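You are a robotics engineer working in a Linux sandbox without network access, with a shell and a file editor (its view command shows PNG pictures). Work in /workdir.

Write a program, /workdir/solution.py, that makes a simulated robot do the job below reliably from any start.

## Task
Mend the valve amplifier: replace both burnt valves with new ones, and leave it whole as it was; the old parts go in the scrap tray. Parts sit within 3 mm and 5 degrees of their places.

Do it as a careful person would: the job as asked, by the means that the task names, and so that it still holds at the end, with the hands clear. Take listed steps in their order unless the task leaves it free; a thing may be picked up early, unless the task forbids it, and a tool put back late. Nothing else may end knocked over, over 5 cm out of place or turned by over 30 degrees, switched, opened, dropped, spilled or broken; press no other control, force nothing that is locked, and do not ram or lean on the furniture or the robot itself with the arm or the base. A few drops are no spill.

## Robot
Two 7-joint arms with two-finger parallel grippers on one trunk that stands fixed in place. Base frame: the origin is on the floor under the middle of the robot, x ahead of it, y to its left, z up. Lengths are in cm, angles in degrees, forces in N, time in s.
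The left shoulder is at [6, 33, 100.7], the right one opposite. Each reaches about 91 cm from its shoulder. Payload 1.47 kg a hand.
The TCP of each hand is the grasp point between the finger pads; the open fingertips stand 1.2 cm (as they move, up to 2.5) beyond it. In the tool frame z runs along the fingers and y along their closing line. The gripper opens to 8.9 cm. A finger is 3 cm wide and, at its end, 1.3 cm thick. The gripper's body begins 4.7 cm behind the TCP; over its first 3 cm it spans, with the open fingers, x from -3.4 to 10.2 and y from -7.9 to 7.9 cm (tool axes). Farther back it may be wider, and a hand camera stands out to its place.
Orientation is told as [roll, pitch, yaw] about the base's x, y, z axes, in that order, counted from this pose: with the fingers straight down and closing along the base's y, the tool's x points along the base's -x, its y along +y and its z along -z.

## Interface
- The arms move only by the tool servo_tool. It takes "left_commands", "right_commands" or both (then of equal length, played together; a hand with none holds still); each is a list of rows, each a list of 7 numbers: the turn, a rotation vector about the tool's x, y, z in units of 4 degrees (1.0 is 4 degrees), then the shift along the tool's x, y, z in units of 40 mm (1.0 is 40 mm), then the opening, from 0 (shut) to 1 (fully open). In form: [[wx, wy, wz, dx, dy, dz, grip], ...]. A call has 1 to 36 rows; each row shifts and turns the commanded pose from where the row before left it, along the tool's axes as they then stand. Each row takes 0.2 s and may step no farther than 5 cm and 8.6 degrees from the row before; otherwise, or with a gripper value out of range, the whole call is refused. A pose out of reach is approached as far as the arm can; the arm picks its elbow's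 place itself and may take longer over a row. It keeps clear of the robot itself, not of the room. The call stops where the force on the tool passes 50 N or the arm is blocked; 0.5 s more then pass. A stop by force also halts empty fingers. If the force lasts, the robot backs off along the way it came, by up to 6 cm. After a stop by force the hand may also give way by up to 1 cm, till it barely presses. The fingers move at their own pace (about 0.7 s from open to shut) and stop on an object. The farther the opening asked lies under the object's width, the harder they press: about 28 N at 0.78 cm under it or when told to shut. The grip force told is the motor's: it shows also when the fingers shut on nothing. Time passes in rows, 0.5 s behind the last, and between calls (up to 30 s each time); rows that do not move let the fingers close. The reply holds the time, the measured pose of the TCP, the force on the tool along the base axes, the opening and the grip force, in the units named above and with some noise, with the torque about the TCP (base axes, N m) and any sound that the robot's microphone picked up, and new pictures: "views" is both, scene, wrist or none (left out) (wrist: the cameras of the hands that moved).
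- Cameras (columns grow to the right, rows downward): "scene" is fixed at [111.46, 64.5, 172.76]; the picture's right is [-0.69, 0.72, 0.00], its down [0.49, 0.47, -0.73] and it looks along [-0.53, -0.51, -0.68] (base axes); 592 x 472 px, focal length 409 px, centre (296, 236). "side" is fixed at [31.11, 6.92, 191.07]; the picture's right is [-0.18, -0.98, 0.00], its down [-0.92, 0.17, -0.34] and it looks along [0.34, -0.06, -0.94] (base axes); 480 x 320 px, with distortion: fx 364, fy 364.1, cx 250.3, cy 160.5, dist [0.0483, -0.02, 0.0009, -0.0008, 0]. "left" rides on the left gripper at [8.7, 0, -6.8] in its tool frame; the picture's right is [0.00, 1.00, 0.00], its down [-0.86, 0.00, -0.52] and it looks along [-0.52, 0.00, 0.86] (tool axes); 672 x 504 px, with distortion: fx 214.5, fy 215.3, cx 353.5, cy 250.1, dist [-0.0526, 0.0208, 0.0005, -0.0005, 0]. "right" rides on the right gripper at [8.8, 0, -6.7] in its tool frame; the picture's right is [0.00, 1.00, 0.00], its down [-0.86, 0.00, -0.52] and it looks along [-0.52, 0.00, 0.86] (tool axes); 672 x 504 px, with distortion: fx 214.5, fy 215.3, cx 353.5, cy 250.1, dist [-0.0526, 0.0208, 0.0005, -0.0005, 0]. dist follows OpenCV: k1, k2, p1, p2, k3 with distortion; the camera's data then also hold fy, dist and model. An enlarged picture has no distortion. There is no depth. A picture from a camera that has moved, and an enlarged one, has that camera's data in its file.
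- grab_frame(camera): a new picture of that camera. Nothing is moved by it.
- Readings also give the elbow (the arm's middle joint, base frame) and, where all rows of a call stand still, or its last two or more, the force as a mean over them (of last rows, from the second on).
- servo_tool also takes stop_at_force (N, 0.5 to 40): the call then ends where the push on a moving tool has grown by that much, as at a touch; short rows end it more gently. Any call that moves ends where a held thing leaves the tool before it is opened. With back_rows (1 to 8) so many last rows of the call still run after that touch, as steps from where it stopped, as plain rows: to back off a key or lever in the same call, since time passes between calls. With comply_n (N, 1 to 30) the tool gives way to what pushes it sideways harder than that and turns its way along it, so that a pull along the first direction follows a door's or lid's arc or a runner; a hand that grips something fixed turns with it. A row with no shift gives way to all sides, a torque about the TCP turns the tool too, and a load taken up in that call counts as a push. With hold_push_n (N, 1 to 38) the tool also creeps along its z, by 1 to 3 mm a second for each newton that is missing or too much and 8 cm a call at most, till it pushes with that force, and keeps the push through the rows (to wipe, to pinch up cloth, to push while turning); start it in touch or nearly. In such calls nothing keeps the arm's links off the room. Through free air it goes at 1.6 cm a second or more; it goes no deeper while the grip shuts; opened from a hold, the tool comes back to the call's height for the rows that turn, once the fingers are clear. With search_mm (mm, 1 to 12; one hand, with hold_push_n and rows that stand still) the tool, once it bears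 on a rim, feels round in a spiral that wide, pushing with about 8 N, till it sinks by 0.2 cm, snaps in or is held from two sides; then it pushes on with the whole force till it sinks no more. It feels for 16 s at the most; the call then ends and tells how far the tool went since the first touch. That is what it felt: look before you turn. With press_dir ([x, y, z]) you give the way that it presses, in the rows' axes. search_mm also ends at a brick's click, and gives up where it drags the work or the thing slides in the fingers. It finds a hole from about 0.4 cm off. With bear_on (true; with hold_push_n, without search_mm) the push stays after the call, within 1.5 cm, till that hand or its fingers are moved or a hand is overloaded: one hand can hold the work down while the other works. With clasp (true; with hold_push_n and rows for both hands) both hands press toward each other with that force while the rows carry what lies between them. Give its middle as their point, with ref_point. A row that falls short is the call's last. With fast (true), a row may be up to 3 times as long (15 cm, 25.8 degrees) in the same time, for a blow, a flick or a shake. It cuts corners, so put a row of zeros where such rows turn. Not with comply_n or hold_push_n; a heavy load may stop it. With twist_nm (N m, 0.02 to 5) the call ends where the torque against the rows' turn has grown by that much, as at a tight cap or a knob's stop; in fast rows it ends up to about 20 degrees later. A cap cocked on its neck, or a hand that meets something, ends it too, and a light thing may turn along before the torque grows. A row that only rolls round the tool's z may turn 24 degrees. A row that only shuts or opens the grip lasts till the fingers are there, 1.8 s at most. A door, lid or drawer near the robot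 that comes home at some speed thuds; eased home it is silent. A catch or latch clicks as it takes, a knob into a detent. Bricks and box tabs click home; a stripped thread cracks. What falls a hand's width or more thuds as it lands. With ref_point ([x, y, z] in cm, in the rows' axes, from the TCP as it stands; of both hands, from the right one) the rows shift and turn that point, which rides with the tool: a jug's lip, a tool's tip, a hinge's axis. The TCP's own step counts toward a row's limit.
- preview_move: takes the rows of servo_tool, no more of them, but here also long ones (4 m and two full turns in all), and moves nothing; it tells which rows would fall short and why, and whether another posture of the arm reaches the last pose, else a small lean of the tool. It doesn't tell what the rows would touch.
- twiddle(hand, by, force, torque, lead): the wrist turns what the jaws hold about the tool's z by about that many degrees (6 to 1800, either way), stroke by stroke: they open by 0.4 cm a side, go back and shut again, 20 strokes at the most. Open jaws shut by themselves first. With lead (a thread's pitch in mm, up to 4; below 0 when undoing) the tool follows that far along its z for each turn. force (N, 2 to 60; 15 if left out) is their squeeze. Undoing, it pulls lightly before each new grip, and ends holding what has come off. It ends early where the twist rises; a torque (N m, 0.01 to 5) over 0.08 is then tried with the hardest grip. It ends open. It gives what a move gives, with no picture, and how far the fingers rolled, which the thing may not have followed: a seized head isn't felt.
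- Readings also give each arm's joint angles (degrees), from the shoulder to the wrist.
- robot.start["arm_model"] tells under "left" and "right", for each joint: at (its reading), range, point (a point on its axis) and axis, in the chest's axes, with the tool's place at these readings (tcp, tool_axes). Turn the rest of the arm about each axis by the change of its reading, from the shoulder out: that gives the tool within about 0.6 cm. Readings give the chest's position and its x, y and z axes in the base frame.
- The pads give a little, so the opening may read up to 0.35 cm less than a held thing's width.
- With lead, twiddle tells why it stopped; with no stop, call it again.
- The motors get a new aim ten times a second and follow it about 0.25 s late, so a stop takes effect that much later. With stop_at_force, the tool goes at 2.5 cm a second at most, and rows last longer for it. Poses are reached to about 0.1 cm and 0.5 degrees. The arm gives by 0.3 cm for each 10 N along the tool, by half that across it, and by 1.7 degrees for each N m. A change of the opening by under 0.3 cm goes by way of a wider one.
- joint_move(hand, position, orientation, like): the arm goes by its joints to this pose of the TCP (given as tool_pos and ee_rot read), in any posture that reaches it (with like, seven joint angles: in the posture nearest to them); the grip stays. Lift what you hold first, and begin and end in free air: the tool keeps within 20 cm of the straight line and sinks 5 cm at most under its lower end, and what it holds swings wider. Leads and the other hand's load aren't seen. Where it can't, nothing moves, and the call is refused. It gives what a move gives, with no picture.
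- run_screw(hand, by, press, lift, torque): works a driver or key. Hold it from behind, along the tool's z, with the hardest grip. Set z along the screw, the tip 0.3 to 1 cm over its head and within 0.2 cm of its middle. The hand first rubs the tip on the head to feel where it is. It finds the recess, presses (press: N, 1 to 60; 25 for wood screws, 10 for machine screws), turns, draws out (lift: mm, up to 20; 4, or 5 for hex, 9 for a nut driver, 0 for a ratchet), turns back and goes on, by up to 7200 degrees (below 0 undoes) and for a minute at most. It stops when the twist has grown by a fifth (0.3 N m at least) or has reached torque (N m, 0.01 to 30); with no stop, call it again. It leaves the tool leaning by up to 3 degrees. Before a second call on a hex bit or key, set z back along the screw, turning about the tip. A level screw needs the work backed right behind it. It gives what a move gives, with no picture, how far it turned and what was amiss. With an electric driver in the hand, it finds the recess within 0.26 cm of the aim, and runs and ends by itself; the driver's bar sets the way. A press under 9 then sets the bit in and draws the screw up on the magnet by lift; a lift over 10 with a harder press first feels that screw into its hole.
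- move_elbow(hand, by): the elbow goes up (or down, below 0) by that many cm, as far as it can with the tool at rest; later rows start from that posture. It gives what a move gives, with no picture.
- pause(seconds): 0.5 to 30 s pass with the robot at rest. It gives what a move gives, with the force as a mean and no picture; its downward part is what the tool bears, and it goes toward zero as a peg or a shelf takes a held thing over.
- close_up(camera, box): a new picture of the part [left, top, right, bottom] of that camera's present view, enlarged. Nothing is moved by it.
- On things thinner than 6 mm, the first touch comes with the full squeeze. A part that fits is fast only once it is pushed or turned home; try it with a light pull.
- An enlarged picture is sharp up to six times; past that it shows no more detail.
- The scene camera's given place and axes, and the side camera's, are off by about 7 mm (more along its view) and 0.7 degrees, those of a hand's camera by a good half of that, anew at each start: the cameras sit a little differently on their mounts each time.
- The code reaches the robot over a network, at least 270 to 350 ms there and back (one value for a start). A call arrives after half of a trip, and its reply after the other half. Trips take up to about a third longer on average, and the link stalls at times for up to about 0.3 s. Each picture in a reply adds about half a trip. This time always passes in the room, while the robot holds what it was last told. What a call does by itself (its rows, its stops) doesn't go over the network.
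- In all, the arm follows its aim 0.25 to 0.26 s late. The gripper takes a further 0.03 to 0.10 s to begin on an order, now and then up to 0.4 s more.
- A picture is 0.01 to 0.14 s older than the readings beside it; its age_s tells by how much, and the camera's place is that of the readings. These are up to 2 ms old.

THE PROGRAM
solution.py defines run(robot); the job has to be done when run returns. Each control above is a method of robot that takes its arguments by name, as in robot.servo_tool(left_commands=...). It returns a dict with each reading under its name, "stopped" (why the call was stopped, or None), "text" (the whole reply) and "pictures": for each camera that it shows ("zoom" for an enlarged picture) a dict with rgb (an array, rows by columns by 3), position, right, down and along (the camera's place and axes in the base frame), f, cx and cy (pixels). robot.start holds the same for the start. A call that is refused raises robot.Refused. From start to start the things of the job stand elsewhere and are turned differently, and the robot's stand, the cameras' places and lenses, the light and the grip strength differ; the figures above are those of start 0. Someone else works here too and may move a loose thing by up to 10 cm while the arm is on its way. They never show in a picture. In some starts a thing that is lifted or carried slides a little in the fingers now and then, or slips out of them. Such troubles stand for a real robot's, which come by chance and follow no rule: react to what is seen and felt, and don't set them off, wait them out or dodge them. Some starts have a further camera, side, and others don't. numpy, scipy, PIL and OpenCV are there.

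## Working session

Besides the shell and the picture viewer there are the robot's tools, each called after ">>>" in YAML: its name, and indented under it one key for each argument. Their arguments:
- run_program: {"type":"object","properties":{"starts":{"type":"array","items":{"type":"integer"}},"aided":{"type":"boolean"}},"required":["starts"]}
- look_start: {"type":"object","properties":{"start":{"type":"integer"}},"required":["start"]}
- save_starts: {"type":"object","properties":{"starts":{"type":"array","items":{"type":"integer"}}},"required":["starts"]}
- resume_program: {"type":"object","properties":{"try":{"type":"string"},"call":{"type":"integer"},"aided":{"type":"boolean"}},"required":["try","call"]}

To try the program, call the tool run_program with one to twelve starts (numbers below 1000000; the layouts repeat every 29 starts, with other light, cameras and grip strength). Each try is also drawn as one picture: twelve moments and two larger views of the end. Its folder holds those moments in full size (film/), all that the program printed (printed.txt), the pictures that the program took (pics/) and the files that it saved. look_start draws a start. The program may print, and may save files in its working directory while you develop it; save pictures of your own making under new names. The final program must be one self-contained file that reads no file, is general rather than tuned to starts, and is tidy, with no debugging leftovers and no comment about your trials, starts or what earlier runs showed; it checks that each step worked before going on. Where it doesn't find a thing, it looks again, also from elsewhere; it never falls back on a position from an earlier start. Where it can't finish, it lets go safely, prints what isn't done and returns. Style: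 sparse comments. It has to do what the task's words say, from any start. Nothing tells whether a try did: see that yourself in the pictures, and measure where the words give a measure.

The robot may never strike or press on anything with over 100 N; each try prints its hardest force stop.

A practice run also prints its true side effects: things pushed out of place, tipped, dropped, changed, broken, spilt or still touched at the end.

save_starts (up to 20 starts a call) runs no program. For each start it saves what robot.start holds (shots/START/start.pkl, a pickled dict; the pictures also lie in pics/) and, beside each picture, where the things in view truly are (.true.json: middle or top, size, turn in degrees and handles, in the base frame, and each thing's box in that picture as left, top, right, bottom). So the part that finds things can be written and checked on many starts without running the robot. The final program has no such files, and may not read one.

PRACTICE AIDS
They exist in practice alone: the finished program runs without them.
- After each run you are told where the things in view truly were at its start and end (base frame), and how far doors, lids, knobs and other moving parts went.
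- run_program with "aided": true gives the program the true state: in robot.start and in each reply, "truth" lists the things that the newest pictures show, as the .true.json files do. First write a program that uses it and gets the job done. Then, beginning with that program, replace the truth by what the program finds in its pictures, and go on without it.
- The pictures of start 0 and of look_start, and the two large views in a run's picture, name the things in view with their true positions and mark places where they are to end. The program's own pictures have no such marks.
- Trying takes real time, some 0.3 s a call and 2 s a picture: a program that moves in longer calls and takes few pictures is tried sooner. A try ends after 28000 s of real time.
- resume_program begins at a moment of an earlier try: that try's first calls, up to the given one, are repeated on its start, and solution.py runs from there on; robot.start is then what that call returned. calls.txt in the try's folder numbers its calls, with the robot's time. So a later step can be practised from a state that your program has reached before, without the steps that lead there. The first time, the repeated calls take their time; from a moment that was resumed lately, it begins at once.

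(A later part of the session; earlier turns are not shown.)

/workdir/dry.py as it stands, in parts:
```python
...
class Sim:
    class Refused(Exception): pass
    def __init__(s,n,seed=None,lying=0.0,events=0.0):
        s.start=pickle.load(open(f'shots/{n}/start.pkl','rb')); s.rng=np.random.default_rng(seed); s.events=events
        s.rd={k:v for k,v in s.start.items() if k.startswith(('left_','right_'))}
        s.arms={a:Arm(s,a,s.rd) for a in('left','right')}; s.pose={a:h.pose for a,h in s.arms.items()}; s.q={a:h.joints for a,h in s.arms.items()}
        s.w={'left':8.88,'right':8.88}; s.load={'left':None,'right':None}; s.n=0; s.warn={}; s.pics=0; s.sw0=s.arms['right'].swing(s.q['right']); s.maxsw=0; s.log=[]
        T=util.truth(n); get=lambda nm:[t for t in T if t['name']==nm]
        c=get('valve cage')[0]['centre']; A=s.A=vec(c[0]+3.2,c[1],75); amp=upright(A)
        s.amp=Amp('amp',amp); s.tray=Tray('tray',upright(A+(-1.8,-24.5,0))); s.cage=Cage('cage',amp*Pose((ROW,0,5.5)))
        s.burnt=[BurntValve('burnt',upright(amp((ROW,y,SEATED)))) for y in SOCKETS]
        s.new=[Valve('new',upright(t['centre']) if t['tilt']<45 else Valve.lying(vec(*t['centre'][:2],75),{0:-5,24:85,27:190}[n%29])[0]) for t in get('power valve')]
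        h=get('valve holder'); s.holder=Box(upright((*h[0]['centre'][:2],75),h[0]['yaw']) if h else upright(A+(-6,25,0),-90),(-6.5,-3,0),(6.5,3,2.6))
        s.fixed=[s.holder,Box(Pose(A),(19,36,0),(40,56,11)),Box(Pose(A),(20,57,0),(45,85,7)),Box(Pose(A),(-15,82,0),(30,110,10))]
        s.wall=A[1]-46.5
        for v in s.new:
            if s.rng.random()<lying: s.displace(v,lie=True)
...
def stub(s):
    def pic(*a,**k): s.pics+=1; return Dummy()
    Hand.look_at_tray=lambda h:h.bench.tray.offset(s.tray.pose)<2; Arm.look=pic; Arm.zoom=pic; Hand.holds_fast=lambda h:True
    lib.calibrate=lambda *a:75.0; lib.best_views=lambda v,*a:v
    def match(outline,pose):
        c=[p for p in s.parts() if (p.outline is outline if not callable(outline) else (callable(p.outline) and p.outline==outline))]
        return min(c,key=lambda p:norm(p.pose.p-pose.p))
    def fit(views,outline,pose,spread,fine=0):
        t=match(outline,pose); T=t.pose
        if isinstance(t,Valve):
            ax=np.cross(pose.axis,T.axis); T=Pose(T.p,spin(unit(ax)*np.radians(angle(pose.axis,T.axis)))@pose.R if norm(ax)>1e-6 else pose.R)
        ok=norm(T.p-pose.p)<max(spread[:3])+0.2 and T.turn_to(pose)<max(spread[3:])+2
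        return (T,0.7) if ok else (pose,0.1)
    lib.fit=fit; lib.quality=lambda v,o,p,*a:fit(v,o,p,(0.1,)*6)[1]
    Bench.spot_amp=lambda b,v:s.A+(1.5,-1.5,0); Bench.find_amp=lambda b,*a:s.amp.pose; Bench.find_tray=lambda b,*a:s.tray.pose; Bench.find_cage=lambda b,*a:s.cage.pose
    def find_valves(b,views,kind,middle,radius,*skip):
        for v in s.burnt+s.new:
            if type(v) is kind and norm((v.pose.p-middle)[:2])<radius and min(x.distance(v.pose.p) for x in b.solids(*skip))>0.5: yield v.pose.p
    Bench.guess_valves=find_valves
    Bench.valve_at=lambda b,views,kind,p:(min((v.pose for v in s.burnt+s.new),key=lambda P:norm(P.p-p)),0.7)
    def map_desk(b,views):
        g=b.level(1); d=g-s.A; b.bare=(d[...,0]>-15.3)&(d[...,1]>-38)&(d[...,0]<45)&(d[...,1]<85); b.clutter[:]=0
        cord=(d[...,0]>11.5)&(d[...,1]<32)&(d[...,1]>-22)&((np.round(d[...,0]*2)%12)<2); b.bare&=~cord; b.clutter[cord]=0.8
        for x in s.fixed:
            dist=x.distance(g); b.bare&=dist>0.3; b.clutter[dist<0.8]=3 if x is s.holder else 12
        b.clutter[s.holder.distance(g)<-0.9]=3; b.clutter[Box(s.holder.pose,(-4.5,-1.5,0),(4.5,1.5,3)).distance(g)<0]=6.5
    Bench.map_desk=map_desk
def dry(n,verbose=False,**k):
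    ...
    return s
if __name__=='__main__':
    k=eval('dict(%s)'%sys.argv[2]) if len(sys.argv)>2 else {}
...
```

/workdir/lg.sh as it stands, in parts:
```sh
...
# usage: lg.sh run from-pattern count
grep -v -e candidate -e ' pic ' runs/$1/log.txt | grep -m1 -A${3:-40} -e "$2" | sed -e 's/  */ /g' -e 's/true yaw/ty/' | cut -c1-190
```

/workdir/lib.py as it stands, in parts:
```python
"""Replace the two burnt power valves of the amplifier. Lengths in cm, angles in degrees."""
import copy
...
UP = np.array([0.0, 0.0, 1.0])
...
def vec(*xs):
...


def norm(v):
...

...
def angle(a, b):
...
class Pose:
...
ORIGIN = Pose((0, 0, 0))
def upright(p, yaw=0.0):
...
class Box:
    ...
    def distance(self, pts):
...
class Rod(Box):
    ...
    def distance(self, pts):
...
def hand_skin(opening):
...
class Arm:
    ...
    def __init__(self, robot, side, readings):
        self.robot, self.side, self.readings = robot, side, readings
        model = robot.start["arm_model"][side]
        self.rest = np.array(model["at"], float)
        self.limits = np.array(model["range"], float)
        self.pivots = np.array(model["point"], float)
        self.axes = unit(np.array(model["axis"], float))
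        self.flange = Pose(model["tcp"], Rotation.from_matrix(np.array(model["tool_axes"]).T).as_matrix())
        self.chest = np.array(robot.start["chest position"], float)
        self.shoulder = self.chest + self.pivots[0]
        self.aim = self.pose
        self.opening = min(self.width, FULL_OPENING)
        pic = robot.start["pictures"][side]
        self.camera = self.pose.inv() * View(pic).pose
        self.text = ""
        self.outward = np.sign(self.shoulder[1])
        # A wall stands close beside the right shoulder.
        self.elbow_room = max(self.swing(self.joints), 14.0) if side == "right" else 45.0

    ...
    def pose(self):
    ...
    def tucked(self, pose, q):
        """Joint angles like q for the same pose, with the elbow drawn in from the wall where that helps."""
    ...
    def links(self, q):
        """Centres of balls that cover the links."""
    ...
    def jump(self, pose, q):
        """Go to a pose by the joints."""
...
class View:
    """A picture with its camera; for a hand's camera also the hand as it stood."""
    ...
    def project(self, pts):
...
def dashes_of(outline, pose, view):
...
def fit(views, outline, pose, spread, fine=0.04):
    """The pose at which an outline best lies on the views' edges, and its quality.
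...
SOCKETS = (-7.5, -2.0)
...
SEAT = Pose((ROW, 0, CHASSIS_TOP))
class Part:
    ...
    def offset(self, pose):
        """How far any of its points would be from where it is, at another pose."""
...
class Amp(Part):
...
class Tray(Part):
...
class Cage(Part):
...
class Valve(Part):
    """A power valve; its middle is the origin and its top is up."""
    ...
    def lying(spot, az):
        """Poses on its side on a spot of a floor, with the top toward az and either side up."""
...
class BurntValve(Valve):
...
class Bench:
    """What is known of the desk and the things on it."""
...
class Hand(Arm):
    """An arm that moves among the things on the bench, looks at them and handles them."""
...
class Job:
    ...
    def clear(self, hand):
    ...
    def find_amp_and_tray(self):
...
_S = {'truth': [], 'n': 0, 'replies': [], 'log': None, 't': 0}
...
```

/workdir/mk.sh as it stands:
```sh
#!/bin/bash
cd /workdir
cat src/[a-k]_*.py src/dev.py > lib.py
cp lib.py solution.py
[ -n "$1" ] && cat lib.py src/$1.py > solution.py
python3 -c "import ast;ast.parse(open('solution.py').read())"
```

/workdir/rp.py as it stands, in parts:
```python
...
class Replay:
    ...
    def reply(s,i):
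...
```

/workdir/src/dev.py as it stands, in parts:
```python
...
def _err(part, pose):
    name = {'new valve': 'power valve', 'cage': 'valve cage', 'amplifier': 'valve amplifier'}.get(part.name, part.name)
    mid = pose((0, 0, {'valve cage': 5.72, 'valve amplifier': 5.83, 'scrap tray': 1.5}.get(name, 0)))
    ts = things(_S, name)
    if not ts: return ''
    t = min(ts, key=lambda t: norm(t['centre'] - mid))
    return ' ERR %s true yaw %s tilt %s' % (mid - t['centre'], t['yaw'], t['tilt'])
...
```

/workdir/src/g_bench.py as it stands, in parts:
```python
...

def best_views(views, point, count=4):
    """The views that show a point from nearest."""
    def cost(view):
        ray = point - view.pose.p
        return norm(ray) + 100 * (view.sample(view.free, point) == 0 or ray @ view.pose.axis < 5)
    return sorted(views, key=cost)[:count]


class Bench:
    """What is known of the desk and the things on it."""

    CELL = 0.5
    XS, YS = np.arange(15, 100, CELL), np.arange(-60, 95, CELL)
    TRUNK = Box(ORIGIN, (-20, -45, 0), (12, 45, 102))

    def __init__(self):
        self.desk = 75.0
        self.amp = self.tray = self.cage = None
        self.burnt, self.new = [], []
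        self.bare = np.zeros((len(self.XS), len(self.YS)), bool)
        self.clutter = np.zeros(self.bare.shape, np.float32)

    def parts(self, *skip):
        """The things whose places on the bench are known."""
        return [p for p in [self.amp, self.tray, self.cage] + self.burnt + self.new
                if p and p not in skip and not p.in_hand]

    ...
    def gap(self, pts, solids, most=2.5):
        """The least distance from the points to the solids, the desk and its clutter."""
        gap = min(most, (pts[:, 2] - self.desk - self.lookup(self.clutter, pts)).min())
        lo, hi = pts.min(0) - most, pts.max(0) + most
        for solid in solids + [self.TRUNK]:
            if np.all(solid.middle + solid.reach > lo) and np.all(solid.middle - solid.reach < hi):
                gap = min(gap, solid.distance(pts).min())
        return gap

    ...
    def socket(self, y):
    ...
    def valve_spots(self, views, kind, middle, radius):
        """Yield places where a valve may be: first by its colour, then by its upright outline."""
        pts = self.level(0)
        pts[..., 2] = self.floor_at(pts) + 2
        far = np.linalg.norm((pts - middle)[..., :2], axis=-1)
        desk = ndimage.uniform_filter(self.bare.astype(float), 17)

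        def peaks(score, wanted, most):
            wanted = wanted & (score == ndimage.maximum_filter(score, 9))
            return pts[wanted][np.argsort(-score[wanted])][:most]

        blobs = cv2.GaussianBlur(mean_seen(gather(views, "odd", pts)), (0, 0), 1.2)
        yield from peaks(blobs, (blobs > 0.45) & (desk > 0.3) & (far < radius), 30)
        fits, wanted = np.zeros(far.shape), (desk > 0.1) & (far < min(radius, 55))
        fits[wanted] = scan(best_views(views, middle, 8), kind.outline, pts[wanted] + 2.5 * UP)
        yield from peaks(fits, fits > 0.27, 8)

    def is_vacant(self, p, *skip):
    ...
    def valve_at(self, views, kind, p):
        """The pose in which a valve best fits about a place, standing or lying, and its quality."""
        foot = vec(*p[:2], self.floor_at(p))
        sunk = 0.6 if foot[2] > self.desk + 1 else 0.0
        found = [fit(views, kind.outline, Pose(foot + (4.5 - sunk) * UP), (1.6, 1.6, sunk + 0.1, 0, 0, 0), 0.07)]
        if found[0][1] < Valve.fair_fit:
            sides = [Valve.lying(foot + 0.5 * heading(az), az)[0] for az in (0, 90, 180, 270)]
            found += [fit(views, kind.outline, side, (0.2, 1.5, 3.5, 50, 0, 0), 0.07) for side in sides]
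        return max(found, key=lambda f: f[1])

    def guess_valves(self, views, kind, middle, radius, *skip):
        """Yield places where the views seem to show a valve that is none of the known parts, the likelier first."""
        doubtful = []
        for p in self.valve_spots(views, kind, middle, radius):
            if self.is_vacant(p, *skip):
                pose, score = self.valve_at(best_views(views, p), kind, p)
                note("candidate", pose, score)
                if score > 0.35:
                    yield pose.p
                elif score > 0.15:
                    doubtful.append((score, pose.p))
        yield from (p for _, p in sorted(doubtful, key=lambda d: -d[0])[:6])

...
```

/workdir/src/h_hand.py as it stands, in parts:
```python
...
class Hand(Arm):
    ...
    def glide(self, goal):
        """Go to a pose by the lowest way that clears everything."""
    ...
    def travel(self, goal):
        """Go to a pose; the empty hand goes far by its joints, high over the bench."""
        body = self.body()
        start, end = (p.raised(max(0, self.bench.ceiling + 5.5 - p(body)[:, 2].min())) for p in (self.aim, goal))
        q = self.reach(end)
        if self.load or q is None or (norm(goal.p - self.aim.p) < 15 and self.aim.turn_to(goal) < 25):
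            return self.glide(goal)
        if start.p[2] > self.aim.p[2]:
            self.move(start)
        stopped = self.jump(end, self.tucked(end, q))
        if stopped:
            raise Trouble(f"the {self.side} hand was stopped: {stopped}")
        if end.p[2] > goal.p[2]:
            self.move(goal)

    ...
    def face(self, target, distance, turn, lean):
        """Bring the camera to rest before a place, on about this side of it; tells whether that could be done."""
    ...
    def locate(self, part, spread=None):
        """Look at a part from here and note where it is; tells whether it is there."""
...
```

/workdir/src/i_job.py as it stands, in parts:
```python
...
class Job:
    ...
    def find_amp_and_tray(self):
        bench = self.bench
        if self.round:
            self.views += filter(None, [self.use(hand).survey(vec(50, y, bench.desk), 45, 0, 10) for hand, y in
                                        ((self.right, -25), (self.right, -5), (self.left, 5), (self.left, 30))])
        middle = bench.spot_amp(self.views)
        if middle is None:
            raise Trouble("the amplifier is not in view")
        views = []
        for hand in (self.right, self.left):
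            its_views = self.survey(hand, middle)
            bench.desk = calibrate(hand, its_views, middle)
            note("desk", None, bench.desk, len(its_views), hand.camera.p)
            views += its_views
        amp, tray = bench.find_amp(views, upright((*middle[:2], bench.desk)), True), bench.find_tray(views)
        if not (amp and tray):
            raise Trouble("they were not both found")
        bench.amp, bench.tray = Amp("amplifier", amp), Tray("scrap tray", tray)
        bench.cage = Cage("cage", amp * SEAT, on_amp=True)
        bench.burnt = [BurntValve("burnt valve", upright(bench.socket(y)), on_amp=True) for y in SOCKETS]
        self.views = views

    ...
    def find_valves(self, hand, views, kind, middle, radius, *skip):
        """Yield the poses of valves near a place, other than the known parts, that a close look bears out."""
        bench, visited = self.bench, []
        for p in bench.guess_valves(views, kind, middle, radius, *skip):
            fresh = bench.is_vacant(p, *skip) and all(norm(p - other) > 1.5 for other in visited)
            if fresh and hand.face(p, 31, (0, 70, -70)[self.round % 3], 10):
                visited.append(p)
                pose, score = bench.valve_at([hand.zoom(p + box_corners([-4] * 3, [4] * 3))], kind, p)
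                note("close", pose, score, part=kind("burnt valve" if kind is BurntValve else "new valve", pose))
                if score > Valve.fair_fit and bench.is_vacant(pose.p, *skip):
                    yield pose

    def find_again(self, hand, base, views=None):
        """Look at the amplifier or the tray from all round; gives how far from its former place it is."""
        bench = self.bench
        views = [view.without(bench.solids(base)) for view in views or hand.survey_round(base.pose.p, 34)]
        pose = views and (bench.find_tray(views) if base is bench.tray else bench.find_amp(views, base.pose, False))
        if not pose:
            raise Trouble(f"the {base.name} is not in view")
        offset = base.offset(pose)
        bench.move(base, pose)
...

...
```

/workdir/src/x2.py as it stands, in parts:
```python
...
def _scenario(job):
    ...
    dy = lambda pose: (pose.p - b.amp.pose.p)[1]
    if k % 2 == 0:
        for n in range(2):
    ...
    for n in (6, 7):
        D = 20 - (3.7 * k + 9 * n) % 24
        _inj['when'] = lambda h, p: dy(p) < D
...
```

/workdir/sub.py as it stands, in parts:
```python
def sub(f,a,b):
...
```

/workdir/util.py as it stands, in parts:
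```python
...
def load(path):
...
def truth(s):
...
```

```bash
cd /workdir && grep -l REFUSED runs/*/log.txt; grep candidate runs/027_start39/log.txt | sort -k11 -n -r | awk '{print}' | sort -t' ' -k1,1 | awk '{print $NF, $0}' | sort -rn | head -8 | cut -c1-100; tail -22 runs/027_start81/log.txt | cut -c1-130 | grep -v pic; cat > tl.py <<'EOF'
import rp,lib,sys,pickle
from lib import *
from PIL import Image
def closes(run):
    """(view, guess place, bench) of each close look of a finding run"""
    rb=rp.Replay(run); L=open(run+'/log.txt').read().split('\n'); out=[]
    h=Hand(rb,'left',dict(rb.start),Bench())
    for l in L:
        if l.startswith('# desk'): desk=float(l.split()[2])
    lib._S['path']='/tmp/tl.log'
    job=Job(rb); job.find_amp_and_tray(); h=job.left
    for k,l in enumerate(L):
        if l.startswith('# close'):
            i=int(L[k-1].split()[0])-1; r=rb.reply(i)
            for j in (i-1,i): h.readings.update({a:x for a,x in rb.replies[j][2].items() if a.startswith(('left_','right_'))})
            cands=[(np.array(c[c.index('[')+1:c.index(']')].split(),float),c) for c in L[:k] if c.startswith('# candidate')]
            v=View(r['pictures']['zoom'],h); v.tool=None
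            p,c=min(cands[::-1],key=lambda c:angle(c[0]-v.pose.p,v.pose.axis))
            f=c[c.index(']')+1:].split()
            out.append(dict(run=run,pic=dict(r['pictures']['zoom']),pose=(v.pose.p,v.pose.R),free=v.free,p=p,tilt=float(f[3]),az=float(f[5]),wide=float(f[6]),line=l,desk=job.bench.desk,truth=[t for t in r['truth'] if t['name']=='power valve']))
    return out
if __name__=='__main__':
    for run in sys.argv[1:]: pickle.dump(closes(run),open('cap/close_'+run.split('/')[-1]+'.pkl','wb'))
EOF
(python3 tl.py runs/027_start{29,39,50,51,53} & python3 tl.py runs/027_start{56,81,82,85,87}; wait); ls -la cap/close*
```

```text
runs/027_start39/log.txt
0.53 # candidate [42.7  30.8  79.49] yaw 0.0 tilt 0.0 az 0 0.53
0.37 # candidate [44.15 -3.09 79.5 ] yaw 0.0 tilt 0.0 az 0 0.37
0.27 # candidate [73.   70.13 76.5 ] yaw -90.0 tilt 91.9 az 72 0.27
0.21 # candidate [101.65  12.44  76.34] yaw 180.0 tilt 91.9 az -22 0.21
0.21 # candidate [101.65  12.44  76.34] yaw 180.0 tilt 91.9 az -22 0.21
0.16 # candidate [97.61 24.55 76.41] yaw -90.0 tilt 92.0 az 89 0.16
0.16 # candidate [97.61 24.55 76.41] yaw -90.0 tilt 92.0 az 89 0.16
0.16 # candidate [94.12 59.18 76.4 ] yaw 180.0 tilt 91.8 az 23 0.16
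# candidate [23.79 54.72 76.64] yaw -90.0 tilt 92.0 az 88 0.15
  46 t92 L joint [64.02 56.07 98.98] az 22 tl 10 w 8.90 F[1 0 0] J3 -1 J7 -0 sw 27.0   
  47 t94 L servo1 [63.99 56.29 97.77] az 22 tl 10 w 8.90 F[-1  1 -1] J3 -1 J7 -1 sw 27.3   
  48 t95 L pause [63.99 56.28 97.76] az 22 tl 10 w 8.90 F[ 0  0 -1] J3 -1 J7 -1 sw 27.3   
# close [59.98 54.1  76.66] yaw 90.0 tilt 92.0 az -97 0.34 ERR [25.18 23.   -2.84] true yaw -165.0 tilt 0
  50 t98 L servo6 [60.92 67.5  97.65] az 32 tl 10 w 8.90 F[ 0  0 -1] J3 -6 J7 -2 sw 38.1   
  51 t100 L pause [60.89 67.63 97.61] az 32 tl 10 w 8.90 F[0 0 0] J3 -6 J7 -2 sw 38.2   
# close [59.42 63.81 76.59] yaw 90.0 tilt 92.0 az -102 0.26 ERR [24.62 32.71 -2.91] true yaw -165.0 tilt 0
  53 t102 L servo1 [60.94 67.62 98.98] az 32 tl 10 w 8.90 F[1 0 0] J3 -6 J7 -2 sw 38.2   
  54 t104 L joint [81.67 29.6  99.  ] az -3 tl 24 w 8.62 F[-12   6   0] J3 2 J7 1 sw 4.9   
  55 t105 L servo1 [81.52 29.18 98.5 ] az -4 tl 26 w 8.51 F[-17   3   5] J3 1 J7 -1 sw 4.8   
  56 t106 L pause [81.56 29.19 98.52] az -4 tl 26 w 8.51 F[-16   4   5] J3 1 J7 -1 sw 4.8   
# close [84.01 27.2  76.56] yaw 90.0 tilt 92.0 az -89 0.0 ERR [49.21 -3.9  -2.94] true yaw -165.0 tilt 0
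  58 t108 L servo1 [81.6  29.35 98.75] az -4 tl 25 w 8.61 F[-12   6   0] J3 1 J7 -1 sw 4.8   
  59 t110 L joint [ 61.84  41.12 100.57] az 8 tl 10 w 8.90 F[ 1 -1  1] J3 -4 J7 -0 sw 12.7   
  60 t112 L pause [ 61.86  41.11 100.57] az 8 tl 10 w 8.90 F[ 0  0 -1] J3 -4 J7 -0 sw 12.7   
# close [59.79 40.42 76.59] yaw 0.0 tilt 92.0 az 175 0.25 ERR [24.99  9.32 -2.91] true yaw -165.0 tilt 0
cpu 17 s
-rw-r--r-- 1 agent agent  8167578 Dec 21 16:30 cap/close_027_start29.pkl
-rw-r--r-- 1 agent agent  5445126 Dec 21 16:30 cap/close_027_start39.pkl
-rw-r--r-- 1 agent agent  8167575 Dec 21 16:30 cap/close_027_start50.pkl
-rw-r--r-- 1 agent agent  8167572 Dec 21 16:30 cap/close_027_start51.pkl
-rw-r--r-- 1 agent agent 17696140 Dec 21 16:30 cap/close_027_start53.pkl
-rw-r--r-- 1 agent agent  8167571 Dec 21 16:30 cap/close_027_start56.pkl
-rw-r--r-- 1 agent agent  8167579 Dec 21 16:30 cap/close_027_start81.pkl
-rw-r--r-- 1 agent agent 10890023 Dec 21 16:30 cap/close_027_start82.pkl
-rw-r--r-- 1 agent agent  6806354 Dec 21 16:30 cap/close_027_start85.pkl
-rw-r--r-- 1 agent agent  8167569 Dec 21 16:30 cap/close_027_start87.pkl
```

```bash
cd /workdir && cat > tl2.py <<'EOF'
import lib,glob,pickle
from lib import *
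from PIL import Image
def items():
    for f in sorted(glob.glob('cap/close_*.pkl')):
        for d in pickle.load(open(f,'rb')):
            v=View(d['pic']); v.pose=Pose(*d['pose']); v.free=d['free']
            d['real']=next((t for t in d['truth'] if norm(t['centre']-d['p'])<1.5),None)
            d['guess']=Pose(d['p']) if d['tilt']<45 else Valve.lying(d['p']-1.55*UP,d['az'])[0]
            yield d,v
def draw(v,pose):
    im=v.rgb.copy()
    for a,b in v.project(pose(dashes_of(Valve.outline,pose,v))): cv2.circle(im,tuple(a.round().astype(int)),2,(0,255,0),-1)
    return im
if __name__=='__main__':
    ims=[]
    for d,v in items():
        if d['real'] and d['tilt']>45:
            pose,s=fit([v],Valve.outline,d['guess'],(0.2,1,1,15,0,0),0.04); print(d['run'],d['line'][:70],round(s,2),v.focal[0]/norm(v.pose.p-d['p']))
            ims.append(cv2.resize(draw(v,pose)[:,84:-84],(400,400),interpolation=cv2.INTER_AREA))
    while len(ims)%4: ims.append(ims[0]*0)
    Image.fromarray(np.vstack([np.hstack(ims[k:k+4]) for k in range(0,len(ims),4)])).save('v/m1.png')
EOF
python3 tl2.py
```

```text
runs/027_start29 # close [65.03 18.01 76.47] yaw 180.0 tilt 92.0 az -5 0.54 ERR [ 0.03  0.63 36.313248
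runs/027_start53 # close [49.25 41.97 79.49] yaw 0.0 tilt 0.0 az 0 0.23 ERR [0.35 1.07  0.58 37.424133
runs/027_start53 # close [48.85 40.97 76.51] yaw -90.0 tilt 92.0 az 82 0.53 ERR [-0.05  0.62 37.449135
runs/027_start56 # close [57.28 15.05 76.67] yaw -0.0 tilt 91.9 az -166 0.64 ERR [ 0.08 0.7 34.92947
runs/027_start82 # close [48.88 40.97 76.44] yaw -90.0 tilt 92.0 az 82 0.5 ERR [-0.02   0.6 37.408752
runs/027_start85 # close [57.21 15.04 76.7 ] yaw 0.0 tilt 91.9 az -166 0.65 ERR [ 0.01  0.69 34.899845
runs/027_start87 # close [65.01 18.02 76.45] yaw 180.0 tilt 92.0 az -5 0.49 ERR [ 0.01  0.6 36.08398
```

View /workdir/v/m1.png

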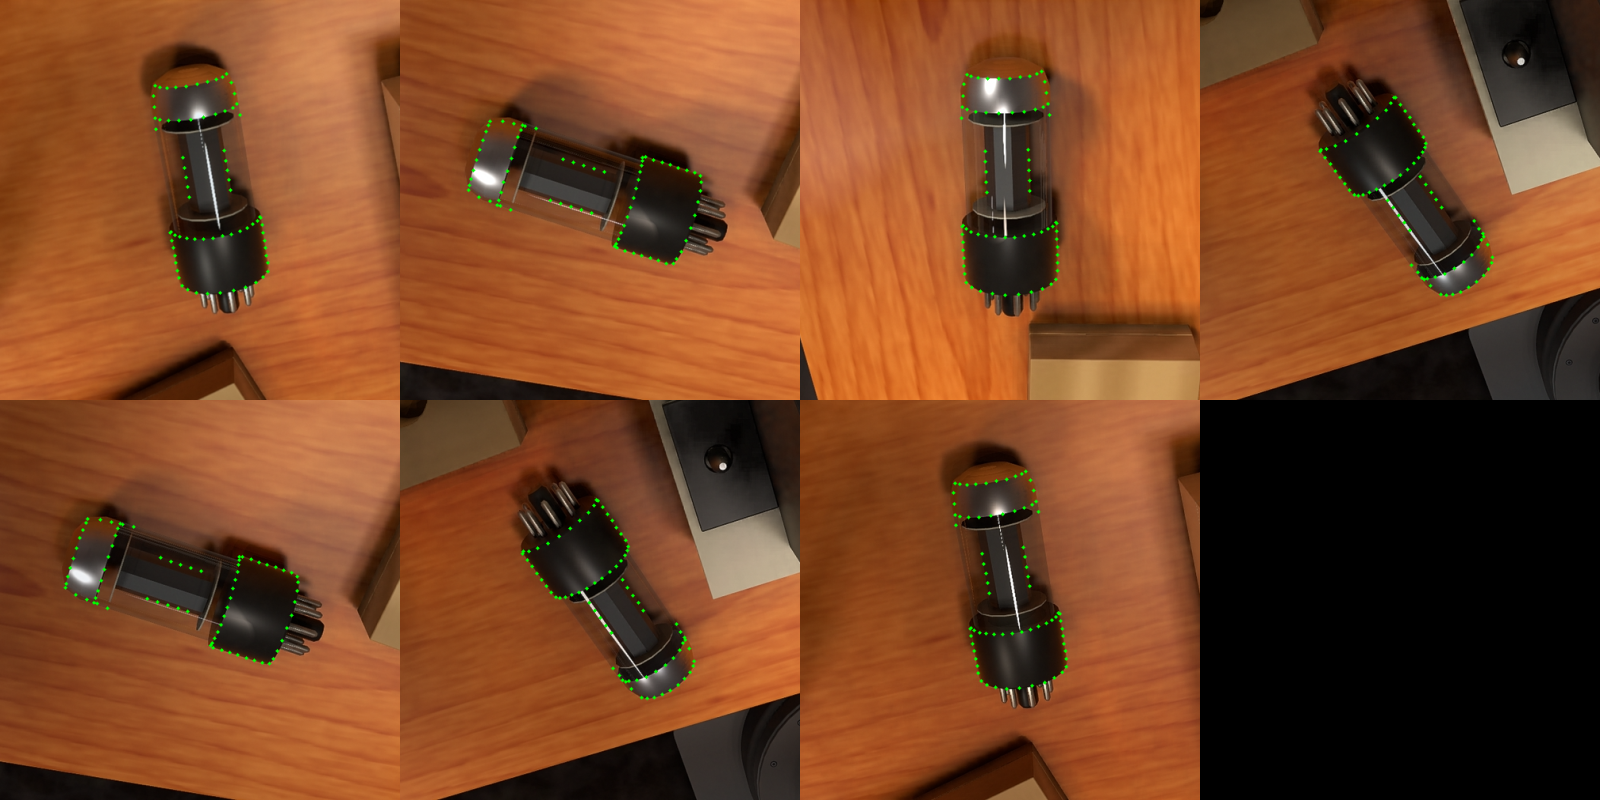

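```bash
cd /workdir && cat > tl3.py <<'EOF'
from tl2 import *
R={True:[],False:[]}
for d,v in items():
    part=Valve('v',d['guess'])
    pose,s=fit([v],Valve.outline,part.pose,part.slack)
    R[bool(d['real'])].append((round(s,2),round(float(part.offset(pose)),1),int(d['tilt']>45)))
for k in R: print(k,sorted(R[k]))
EOF
python3 tl3.py
```

```text
True [(0.58, 0.1, 1), (0.59, 0.1, 1), (0.6, 0.1, 1), (0.62, 0.1, 1), (0.63, 0.1, 1), (0.65, 0.0, 0), (0.68, 0.1, 1), (0.69, 0.1, 1), (0.77, 0.0, 0), (0.77, 0.1, 0), (0.78, 0.0, 0), (0.78, 0.0, 0), (0.79, 0.0, 0), (0.79, 0.0, 0), (0.79, 0.0, 0), (0.81, 0.0, 0), (0.81, 0.0, 0), (0.81, 0.0, 0), (0.82, 0.0, 0), (0.82, 0.0, 0), (0.82, 0.0, 0)]
False [(0.0, 0.5, 1), (0.03, 1.6, 1), (0.05, 1.6, 1), (0.06, 0.9, 0), (0.06, 2.0, 1), (0.08, 2.1, 1), (0.09, 1.5, 1), (0.09, 1.7, 1), (0.1, 1.1, 1), (0.1, 2.2, 1), (0.1, 2.9, 1), (0.11, 1.8, 1), (0.11, 2.3, 1), (0.12, 0.7, 0), (0.12, 1.7, 1), (0.12, 2.1, 1), (0.13, 0.2, 0), (0.13, 1.9, 1), (0.13, 2.3, 1), (0.13, 2.6, 1), (0.14, 0.3, 1), (0.14, 1.6, 1), (0.14, 1.8, 1), (0.14, 2.5, 1), (0.15, 1.0, 0), (0.15, 1.4, 1), (0.15, 1.5, 0), (0.15, 1.6, 1), (0.16, 0.8, 0), (0.16, 0.9, 1), (0.16, 1.0, 1), (0.16, 2.3, 1), (0.17, 0.4, 0), (0.17, 1.8, 1), (0.19, 1.2, 1), (0.22, 2.2, 1), (0.22, 2.2, 1), (0.22, 2.5, 1), (0.23, 1.0, 1), (0.23, 1.9, 1), (0.23, 2.1, 1), (0.3, 1.0, 1), (0.3, 1.0, 1), (0.31, 1.1, 1), (0.31, 1.6, 1)]
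```

```bash
cd /workdir && python3 - <<'EOF'
from sub import sub
sub('g_bench.py','''    TRUNK = Box(ORIGIN, (-20, -45, 0), (12, 45, 102))
''','')
sub('g_bench.py','''        self.burnt, self.new = [], []
''','''        self.burnt, self.new = [], []
        self.walls = [TRUNK]
''')
sub('g_bench.py','for solid in solids + [self.TRUNK]:','for solid in solids + self.walls:')
sub('g_bench.py','''def best_views(''','''TRUNK = Box(ORIGIN, (-20, -45, 0), (12, 45, 102))
# From the amplifier's foot: the wall on the right and the tall gear at the back.
WALLS = [((-70, -70, -20), (70, -46.5, 90)), ((39, -50, 0), (70, 100, 60))]


def best_views(''')
sub('g_bench.py','''    def parts(self, *skip):''','''    def set_up(self, amp, tray):
        """Begin with the amplifier, still whole, and the tray at these poses."""
        self.amp, self.tray = Amp("amplifier", amp), Tray("scrap tray", tray)
        self.cage = Cage("cage", amp * SEAT, on_amp=True)
        self.burnt = [BurntValve("burnt valve", upright(self.socket(y)), on_amp=True) for y in SOCKETS]
        self.walls += [Box(upright(amp.p), *wall) for wall in WALLS]

    def parts(self, *skip):''')
sub('i_job.py','''        bench.amp, bench.tray = Amp("amplifier", amp), Tray("scrap tray", tray)
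        bench.cage = Cage("cage", amp * SEAT, on_amp=True)
        bench.burnt = [BurntValve("burnt valve", upright(bench.socket(y)), on_amp=True) for y in SOCKETS]
''','''        bench.set_up(amp, tray)
''')
sub('g_bench.py','''        far = np.linalg.norm((pts - middle)[..., :2], axis=-1)
''','''        far, aside = np.linalg.norm((pts - middle)[..., :2], axis=-1), pts - self.amp.pose.p
        near = (far < radius) & (aside[..., 0] < 21) & (aside[..., 1] < 60)
''')
sub('g_bench.py','(blobs > 0.45) & (desk > 0.3) & (far < radius), 30)','(blobs > 0.45) & (desk > 0.3) & near, 30)')
sub('g_bench.py','(desk > 0.1) & (far < min(radius, 55))','(desk > 0.1) & near & (far < 55)')
sub('g_bench.py','if found[0][1] < Valve.fair_fit:','if found[0][1] < 0.35:')
sub('g_bench.py','''Yield places where the views seem''','''Yield poses in which the views seem''')
sub('g_bench.py','''                    yield pose.p
''','''                    yield pose
''')
sub('g_bench.py','''doubtful.append((score, pose.p))
        yield from (p for _, p in sorted(doubtful, key=lambda d: -d[0])[:6])''','''doubtful.append((score, pose))
        yield from (pose for _, pose in sorted(doubtful, key=lambda d: -d[0])[:6])''')
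s=open('src/i_job.py').read()
a=s.index('        bench, visited = self.bench, []'); b=s.index('    def find_again(')
s=s[:a]+'''        bench, refuted = self.bench, []
        for guess in bench.guess_valves(views, kind, middle, radius, *skip):
            valve = kind("valve", guess)
            fresh = all(norm(guess.p - pose.p) > 0.5 or angle(guess.axis, pose.axis) > 15 for pose in refuted)
            if fresh and bench.is_vacant(guess.p, *skip) and hand.face(guess.p, 31, (0, 70, -70)[self.round % 3], 10):
                if hand.locate(valve) and bench.is_vacant(valve.pose.p, *skip):
                    yield valve.pose
                else:
                    refuted.append(guess)

'''+s[b:]
open('src/i_job.py','w').write(s)
sub('dev.py',"{'new valve': 'power valve',","{'new valve': 'power valve', 'valve': 'power valve',")
sub('h_hand.py','''        stopped = self.jump(end, self.tucked(end, q))
        if stopped:''','''        try:
            stopped = self.jump(end, self.tucked(end, q))
        except self.robot.Refused:
            return self.glide(goal)
        if stopped:''')
s=open('dry.py').read()
s=s.replace('yield v.pose.p','yield v.pose').replace("    Bench.valve_at=lambda b,views,kind,p:(min((v.pose for v in s.burnt+s.new),key=lambda P:norm(P.p-p)),0.7)\n","")
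s=s.replace("def __init__(s,n,seed=None,lying=0.0,events=0.0):","def __init__(s,n,seed=None,lying=0.0,events=0.0,at=None):")
s=s.replace("T=util.truth(n); get=","T=util.truth(n)\n        if at:\n            c=next(t for t in T if t['name']=='valve cage')['centre']; d=vec(at[0]-c[0]-3.2,at[1]-c[1],0); T=[dict(t,centre=t['centre']+d) for t in T if 'centre' in t]\n        get=")
open('dry.py','w').write(s)
EOF
./mk.sh && (timeout 550 python3 dry.py 'range(0,29,2)' > /tmp/d1.txt 2>&1 & timeout 550 python3 dry.py 'range(1,29,2)' > /tmp/d2.txt 2>&1; wait; cat /tmp/d1.txt /tmp/d2.txt | cut -c1-220 | grep -v 's   $'); for at in '(39.8,-12)' '(44.8,-12)' '(69.8,-2)' '(64.8,-12)' '(39.8,3)' '(34.8,-2)' '(54.8,-17)' '(59.8,3)'; do python3 dry.py '[4,22]' "at=$at" | cut -c1-300; done
```

```text
28 OK  [ 54.8 -12. ] calls 138 pics 50 4s {'other hand': 3.1}  
27 OK  [64.8 -2. ] calls 139 pics 50 6s {'reach l': -1.0}  
4 OK  [ 39.8 -12. ] calls 136 pics 50 4s {'other hand': 2.94}  
22 OK  [ 39.8 -12. ] calls 135 pics 50 5s {'other hand': 2.29}  
4 OK  [ 44.8 -12. ] calls 136 pics 50 4s {'other hand': 2.94}  
22 OK  [ 44.8 -12. ] calls 135 pics 50 4s {'other hand': 2.92}  
4 OK  [69.8 -2. ] calls 135 pics 50 4s   
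22 OK  [69.8 -2. ] calls 135 pics 50 4s   
4 OK  [ 64.8 -12. ] calls 136 pics 50 4s {'reach l': -1.0}  
22 OK  [ 64.8 -12. ] calls 135 pics 50 4s {'reach l': -1.0}  
4 BAD [39.8  3. ] calls 66 pics 22 9s {'other hand': 1.33} ["scrapping burnt valve 2: the burnt valve can't be grasped where it is", "clearing the right hand: the right hand can't get there"] []
22 BAD [39.8  3. ] calls 66 pics 22 9s {'other hand': 1.16} ["scrapping burnt valve 2: the burnt valve can't be grasped where it is", "clearing the right hand: the right hand can't get there"] []
4 OK  [34.8 -2. ] calls 135 pics 50 4s {'wall': 0.86}  
22 BAD [34.8 -2. ] calls 103 pics 35 6s  ['fitting new valve 2: no new valve can be grasped where it is'] []
4 OK  [ 54.8 -17. ] calls 135 pics 50 4s {'other hand': 2.76}  
22 OK  [ 54.8 -17. ] calls 136 pics 50 5s {'other hand': -0.51}  
4 BAD [59.8  3. ] calls 84 pics 28 3s  ["fitting new valve 1: the right hand can't get there", "clearing the right hand: the right hand can't get there"] []
22 BAD [59.8  3. ] calls 84 pics 28 3s  ["fitting new valve 1: the right hand can't get there", "clearing the right hand: the right hand can't get there"] []
```

```bash
cd /workdir && cat > t23.py <<'EOF'
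import dry,lib,traceback
from lib import *
c0=dry.Sim.check
seen=set()
def check(s,a,contact=False):
    P=s.pose[a]; o='left' if a=='right' else 'right'; B=Box(s.pose[o],(-6,-9,-25),(11,9,2.5))
    gh=B.distance(P(hand_skin(round(s.w[a],1)))).min(); gl=B.distance(s.arms[a].links(s.q[a])).min()
    if gh<4 or gl<8:
        st='>'.join(f.name for f in traceback.extract_stack() if 'lib' in f.filename)[-90:]
        if (st,round(min(gh,gl-4))) not in seen: seen.add((st,round(min(gh,gl-4)))); s.log.insert(0,f'{a} {P.p} other {s.pose[o].p} hand {gh:.1f} link {gl:.1f} {st}')
    c0(s,a,contact)
dry.Sim.check=check
for n,at in ((28,None),(22,(39.8,-12))):
    seen.clear(); s=dry.dry(n,at=at); print('\n'.join(l for l in s.log if 'other' in l))
EOF
python3 t23.py
```

```text
28 OK  [ 54.8 -12. ] calls 138 pics 50 5s {'other hand': 3.1}  
left [ 51.6  -19.5   96.53] other [ 35.   -33.01 118.69] hand 3.1 link 8.2 run>attempt>fit_valve>take_new_valve>pick>travel>move>line>servo>call
22 OK  [ 39.8 -12. ] calls 135 pics 50 5s {'other hand': 2.29}  
left [ 36.6  -12.   102.57] other [ 34.99 -32.99 118.69] hand 3.9 link 15.9 run>attempt>put_cage_back>line_up>settle>line>servo>call
left [ 36.6  -12.   103.11] other [ 34.99 -32.99 118.69] hand 3.8 link 15.9 run>attempt>put_cage_back>bring>carry>travel>glide>move>line>servo>call
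left [ 39.56 -15.89  96.68] other [ 34.99 -32.99 118.69] hand 3.9 link 10.0 run>attempt>fit_valve>take_new_valve>pick>travel>jump>call
left [ 36.6  -19.5   96.53] other [ 34.99 -32.99 118.69] hand 2.3 link 6.9 run>attempt>fit_valve>take_new_valve>pick>travel>move>line>servo>call
left [ 36.6  -19.5   94.31] other [ 34.99 -32.99 118.69] hand 4.5 link 6.9 run>attempt>fit_valve>take_new_valve>pick>travel>move>line>servo>call
left [ 36.6  -19.5   90.73] other [ 34.99 -32.99 118.69] hand 8.1 link 7.5 run>attempt>fit_valve>plug>let_go>rise>move>line>servo>call
left [ 36.6 -19.5  90.5] other [ 34.99 -32.99 118.69] hand 8.3 link 7.6 run>attempt>fit_valve>plug>bring>carry>travel>glide>move>line>servo>call
left [ 36.6  -12.   103.07] other [ 34.99 -32.99 118.69] hand 3.8 link 15.9 run>attempt>take_cage_off>lift_cage>move>line>servo>call
```

```bash
cd /workdir && sed -i 's/    if k % 2 == 0:/    if k < 0:/; s/D = 20 - (3.7 \* k + 9 \* n) % 24/D = 24 - (3.7 * k + 9 * n) % 28/' src/x2.py && rm -rf /tmp/claim && ./mk.sh x2
```

```text
(no output)
```

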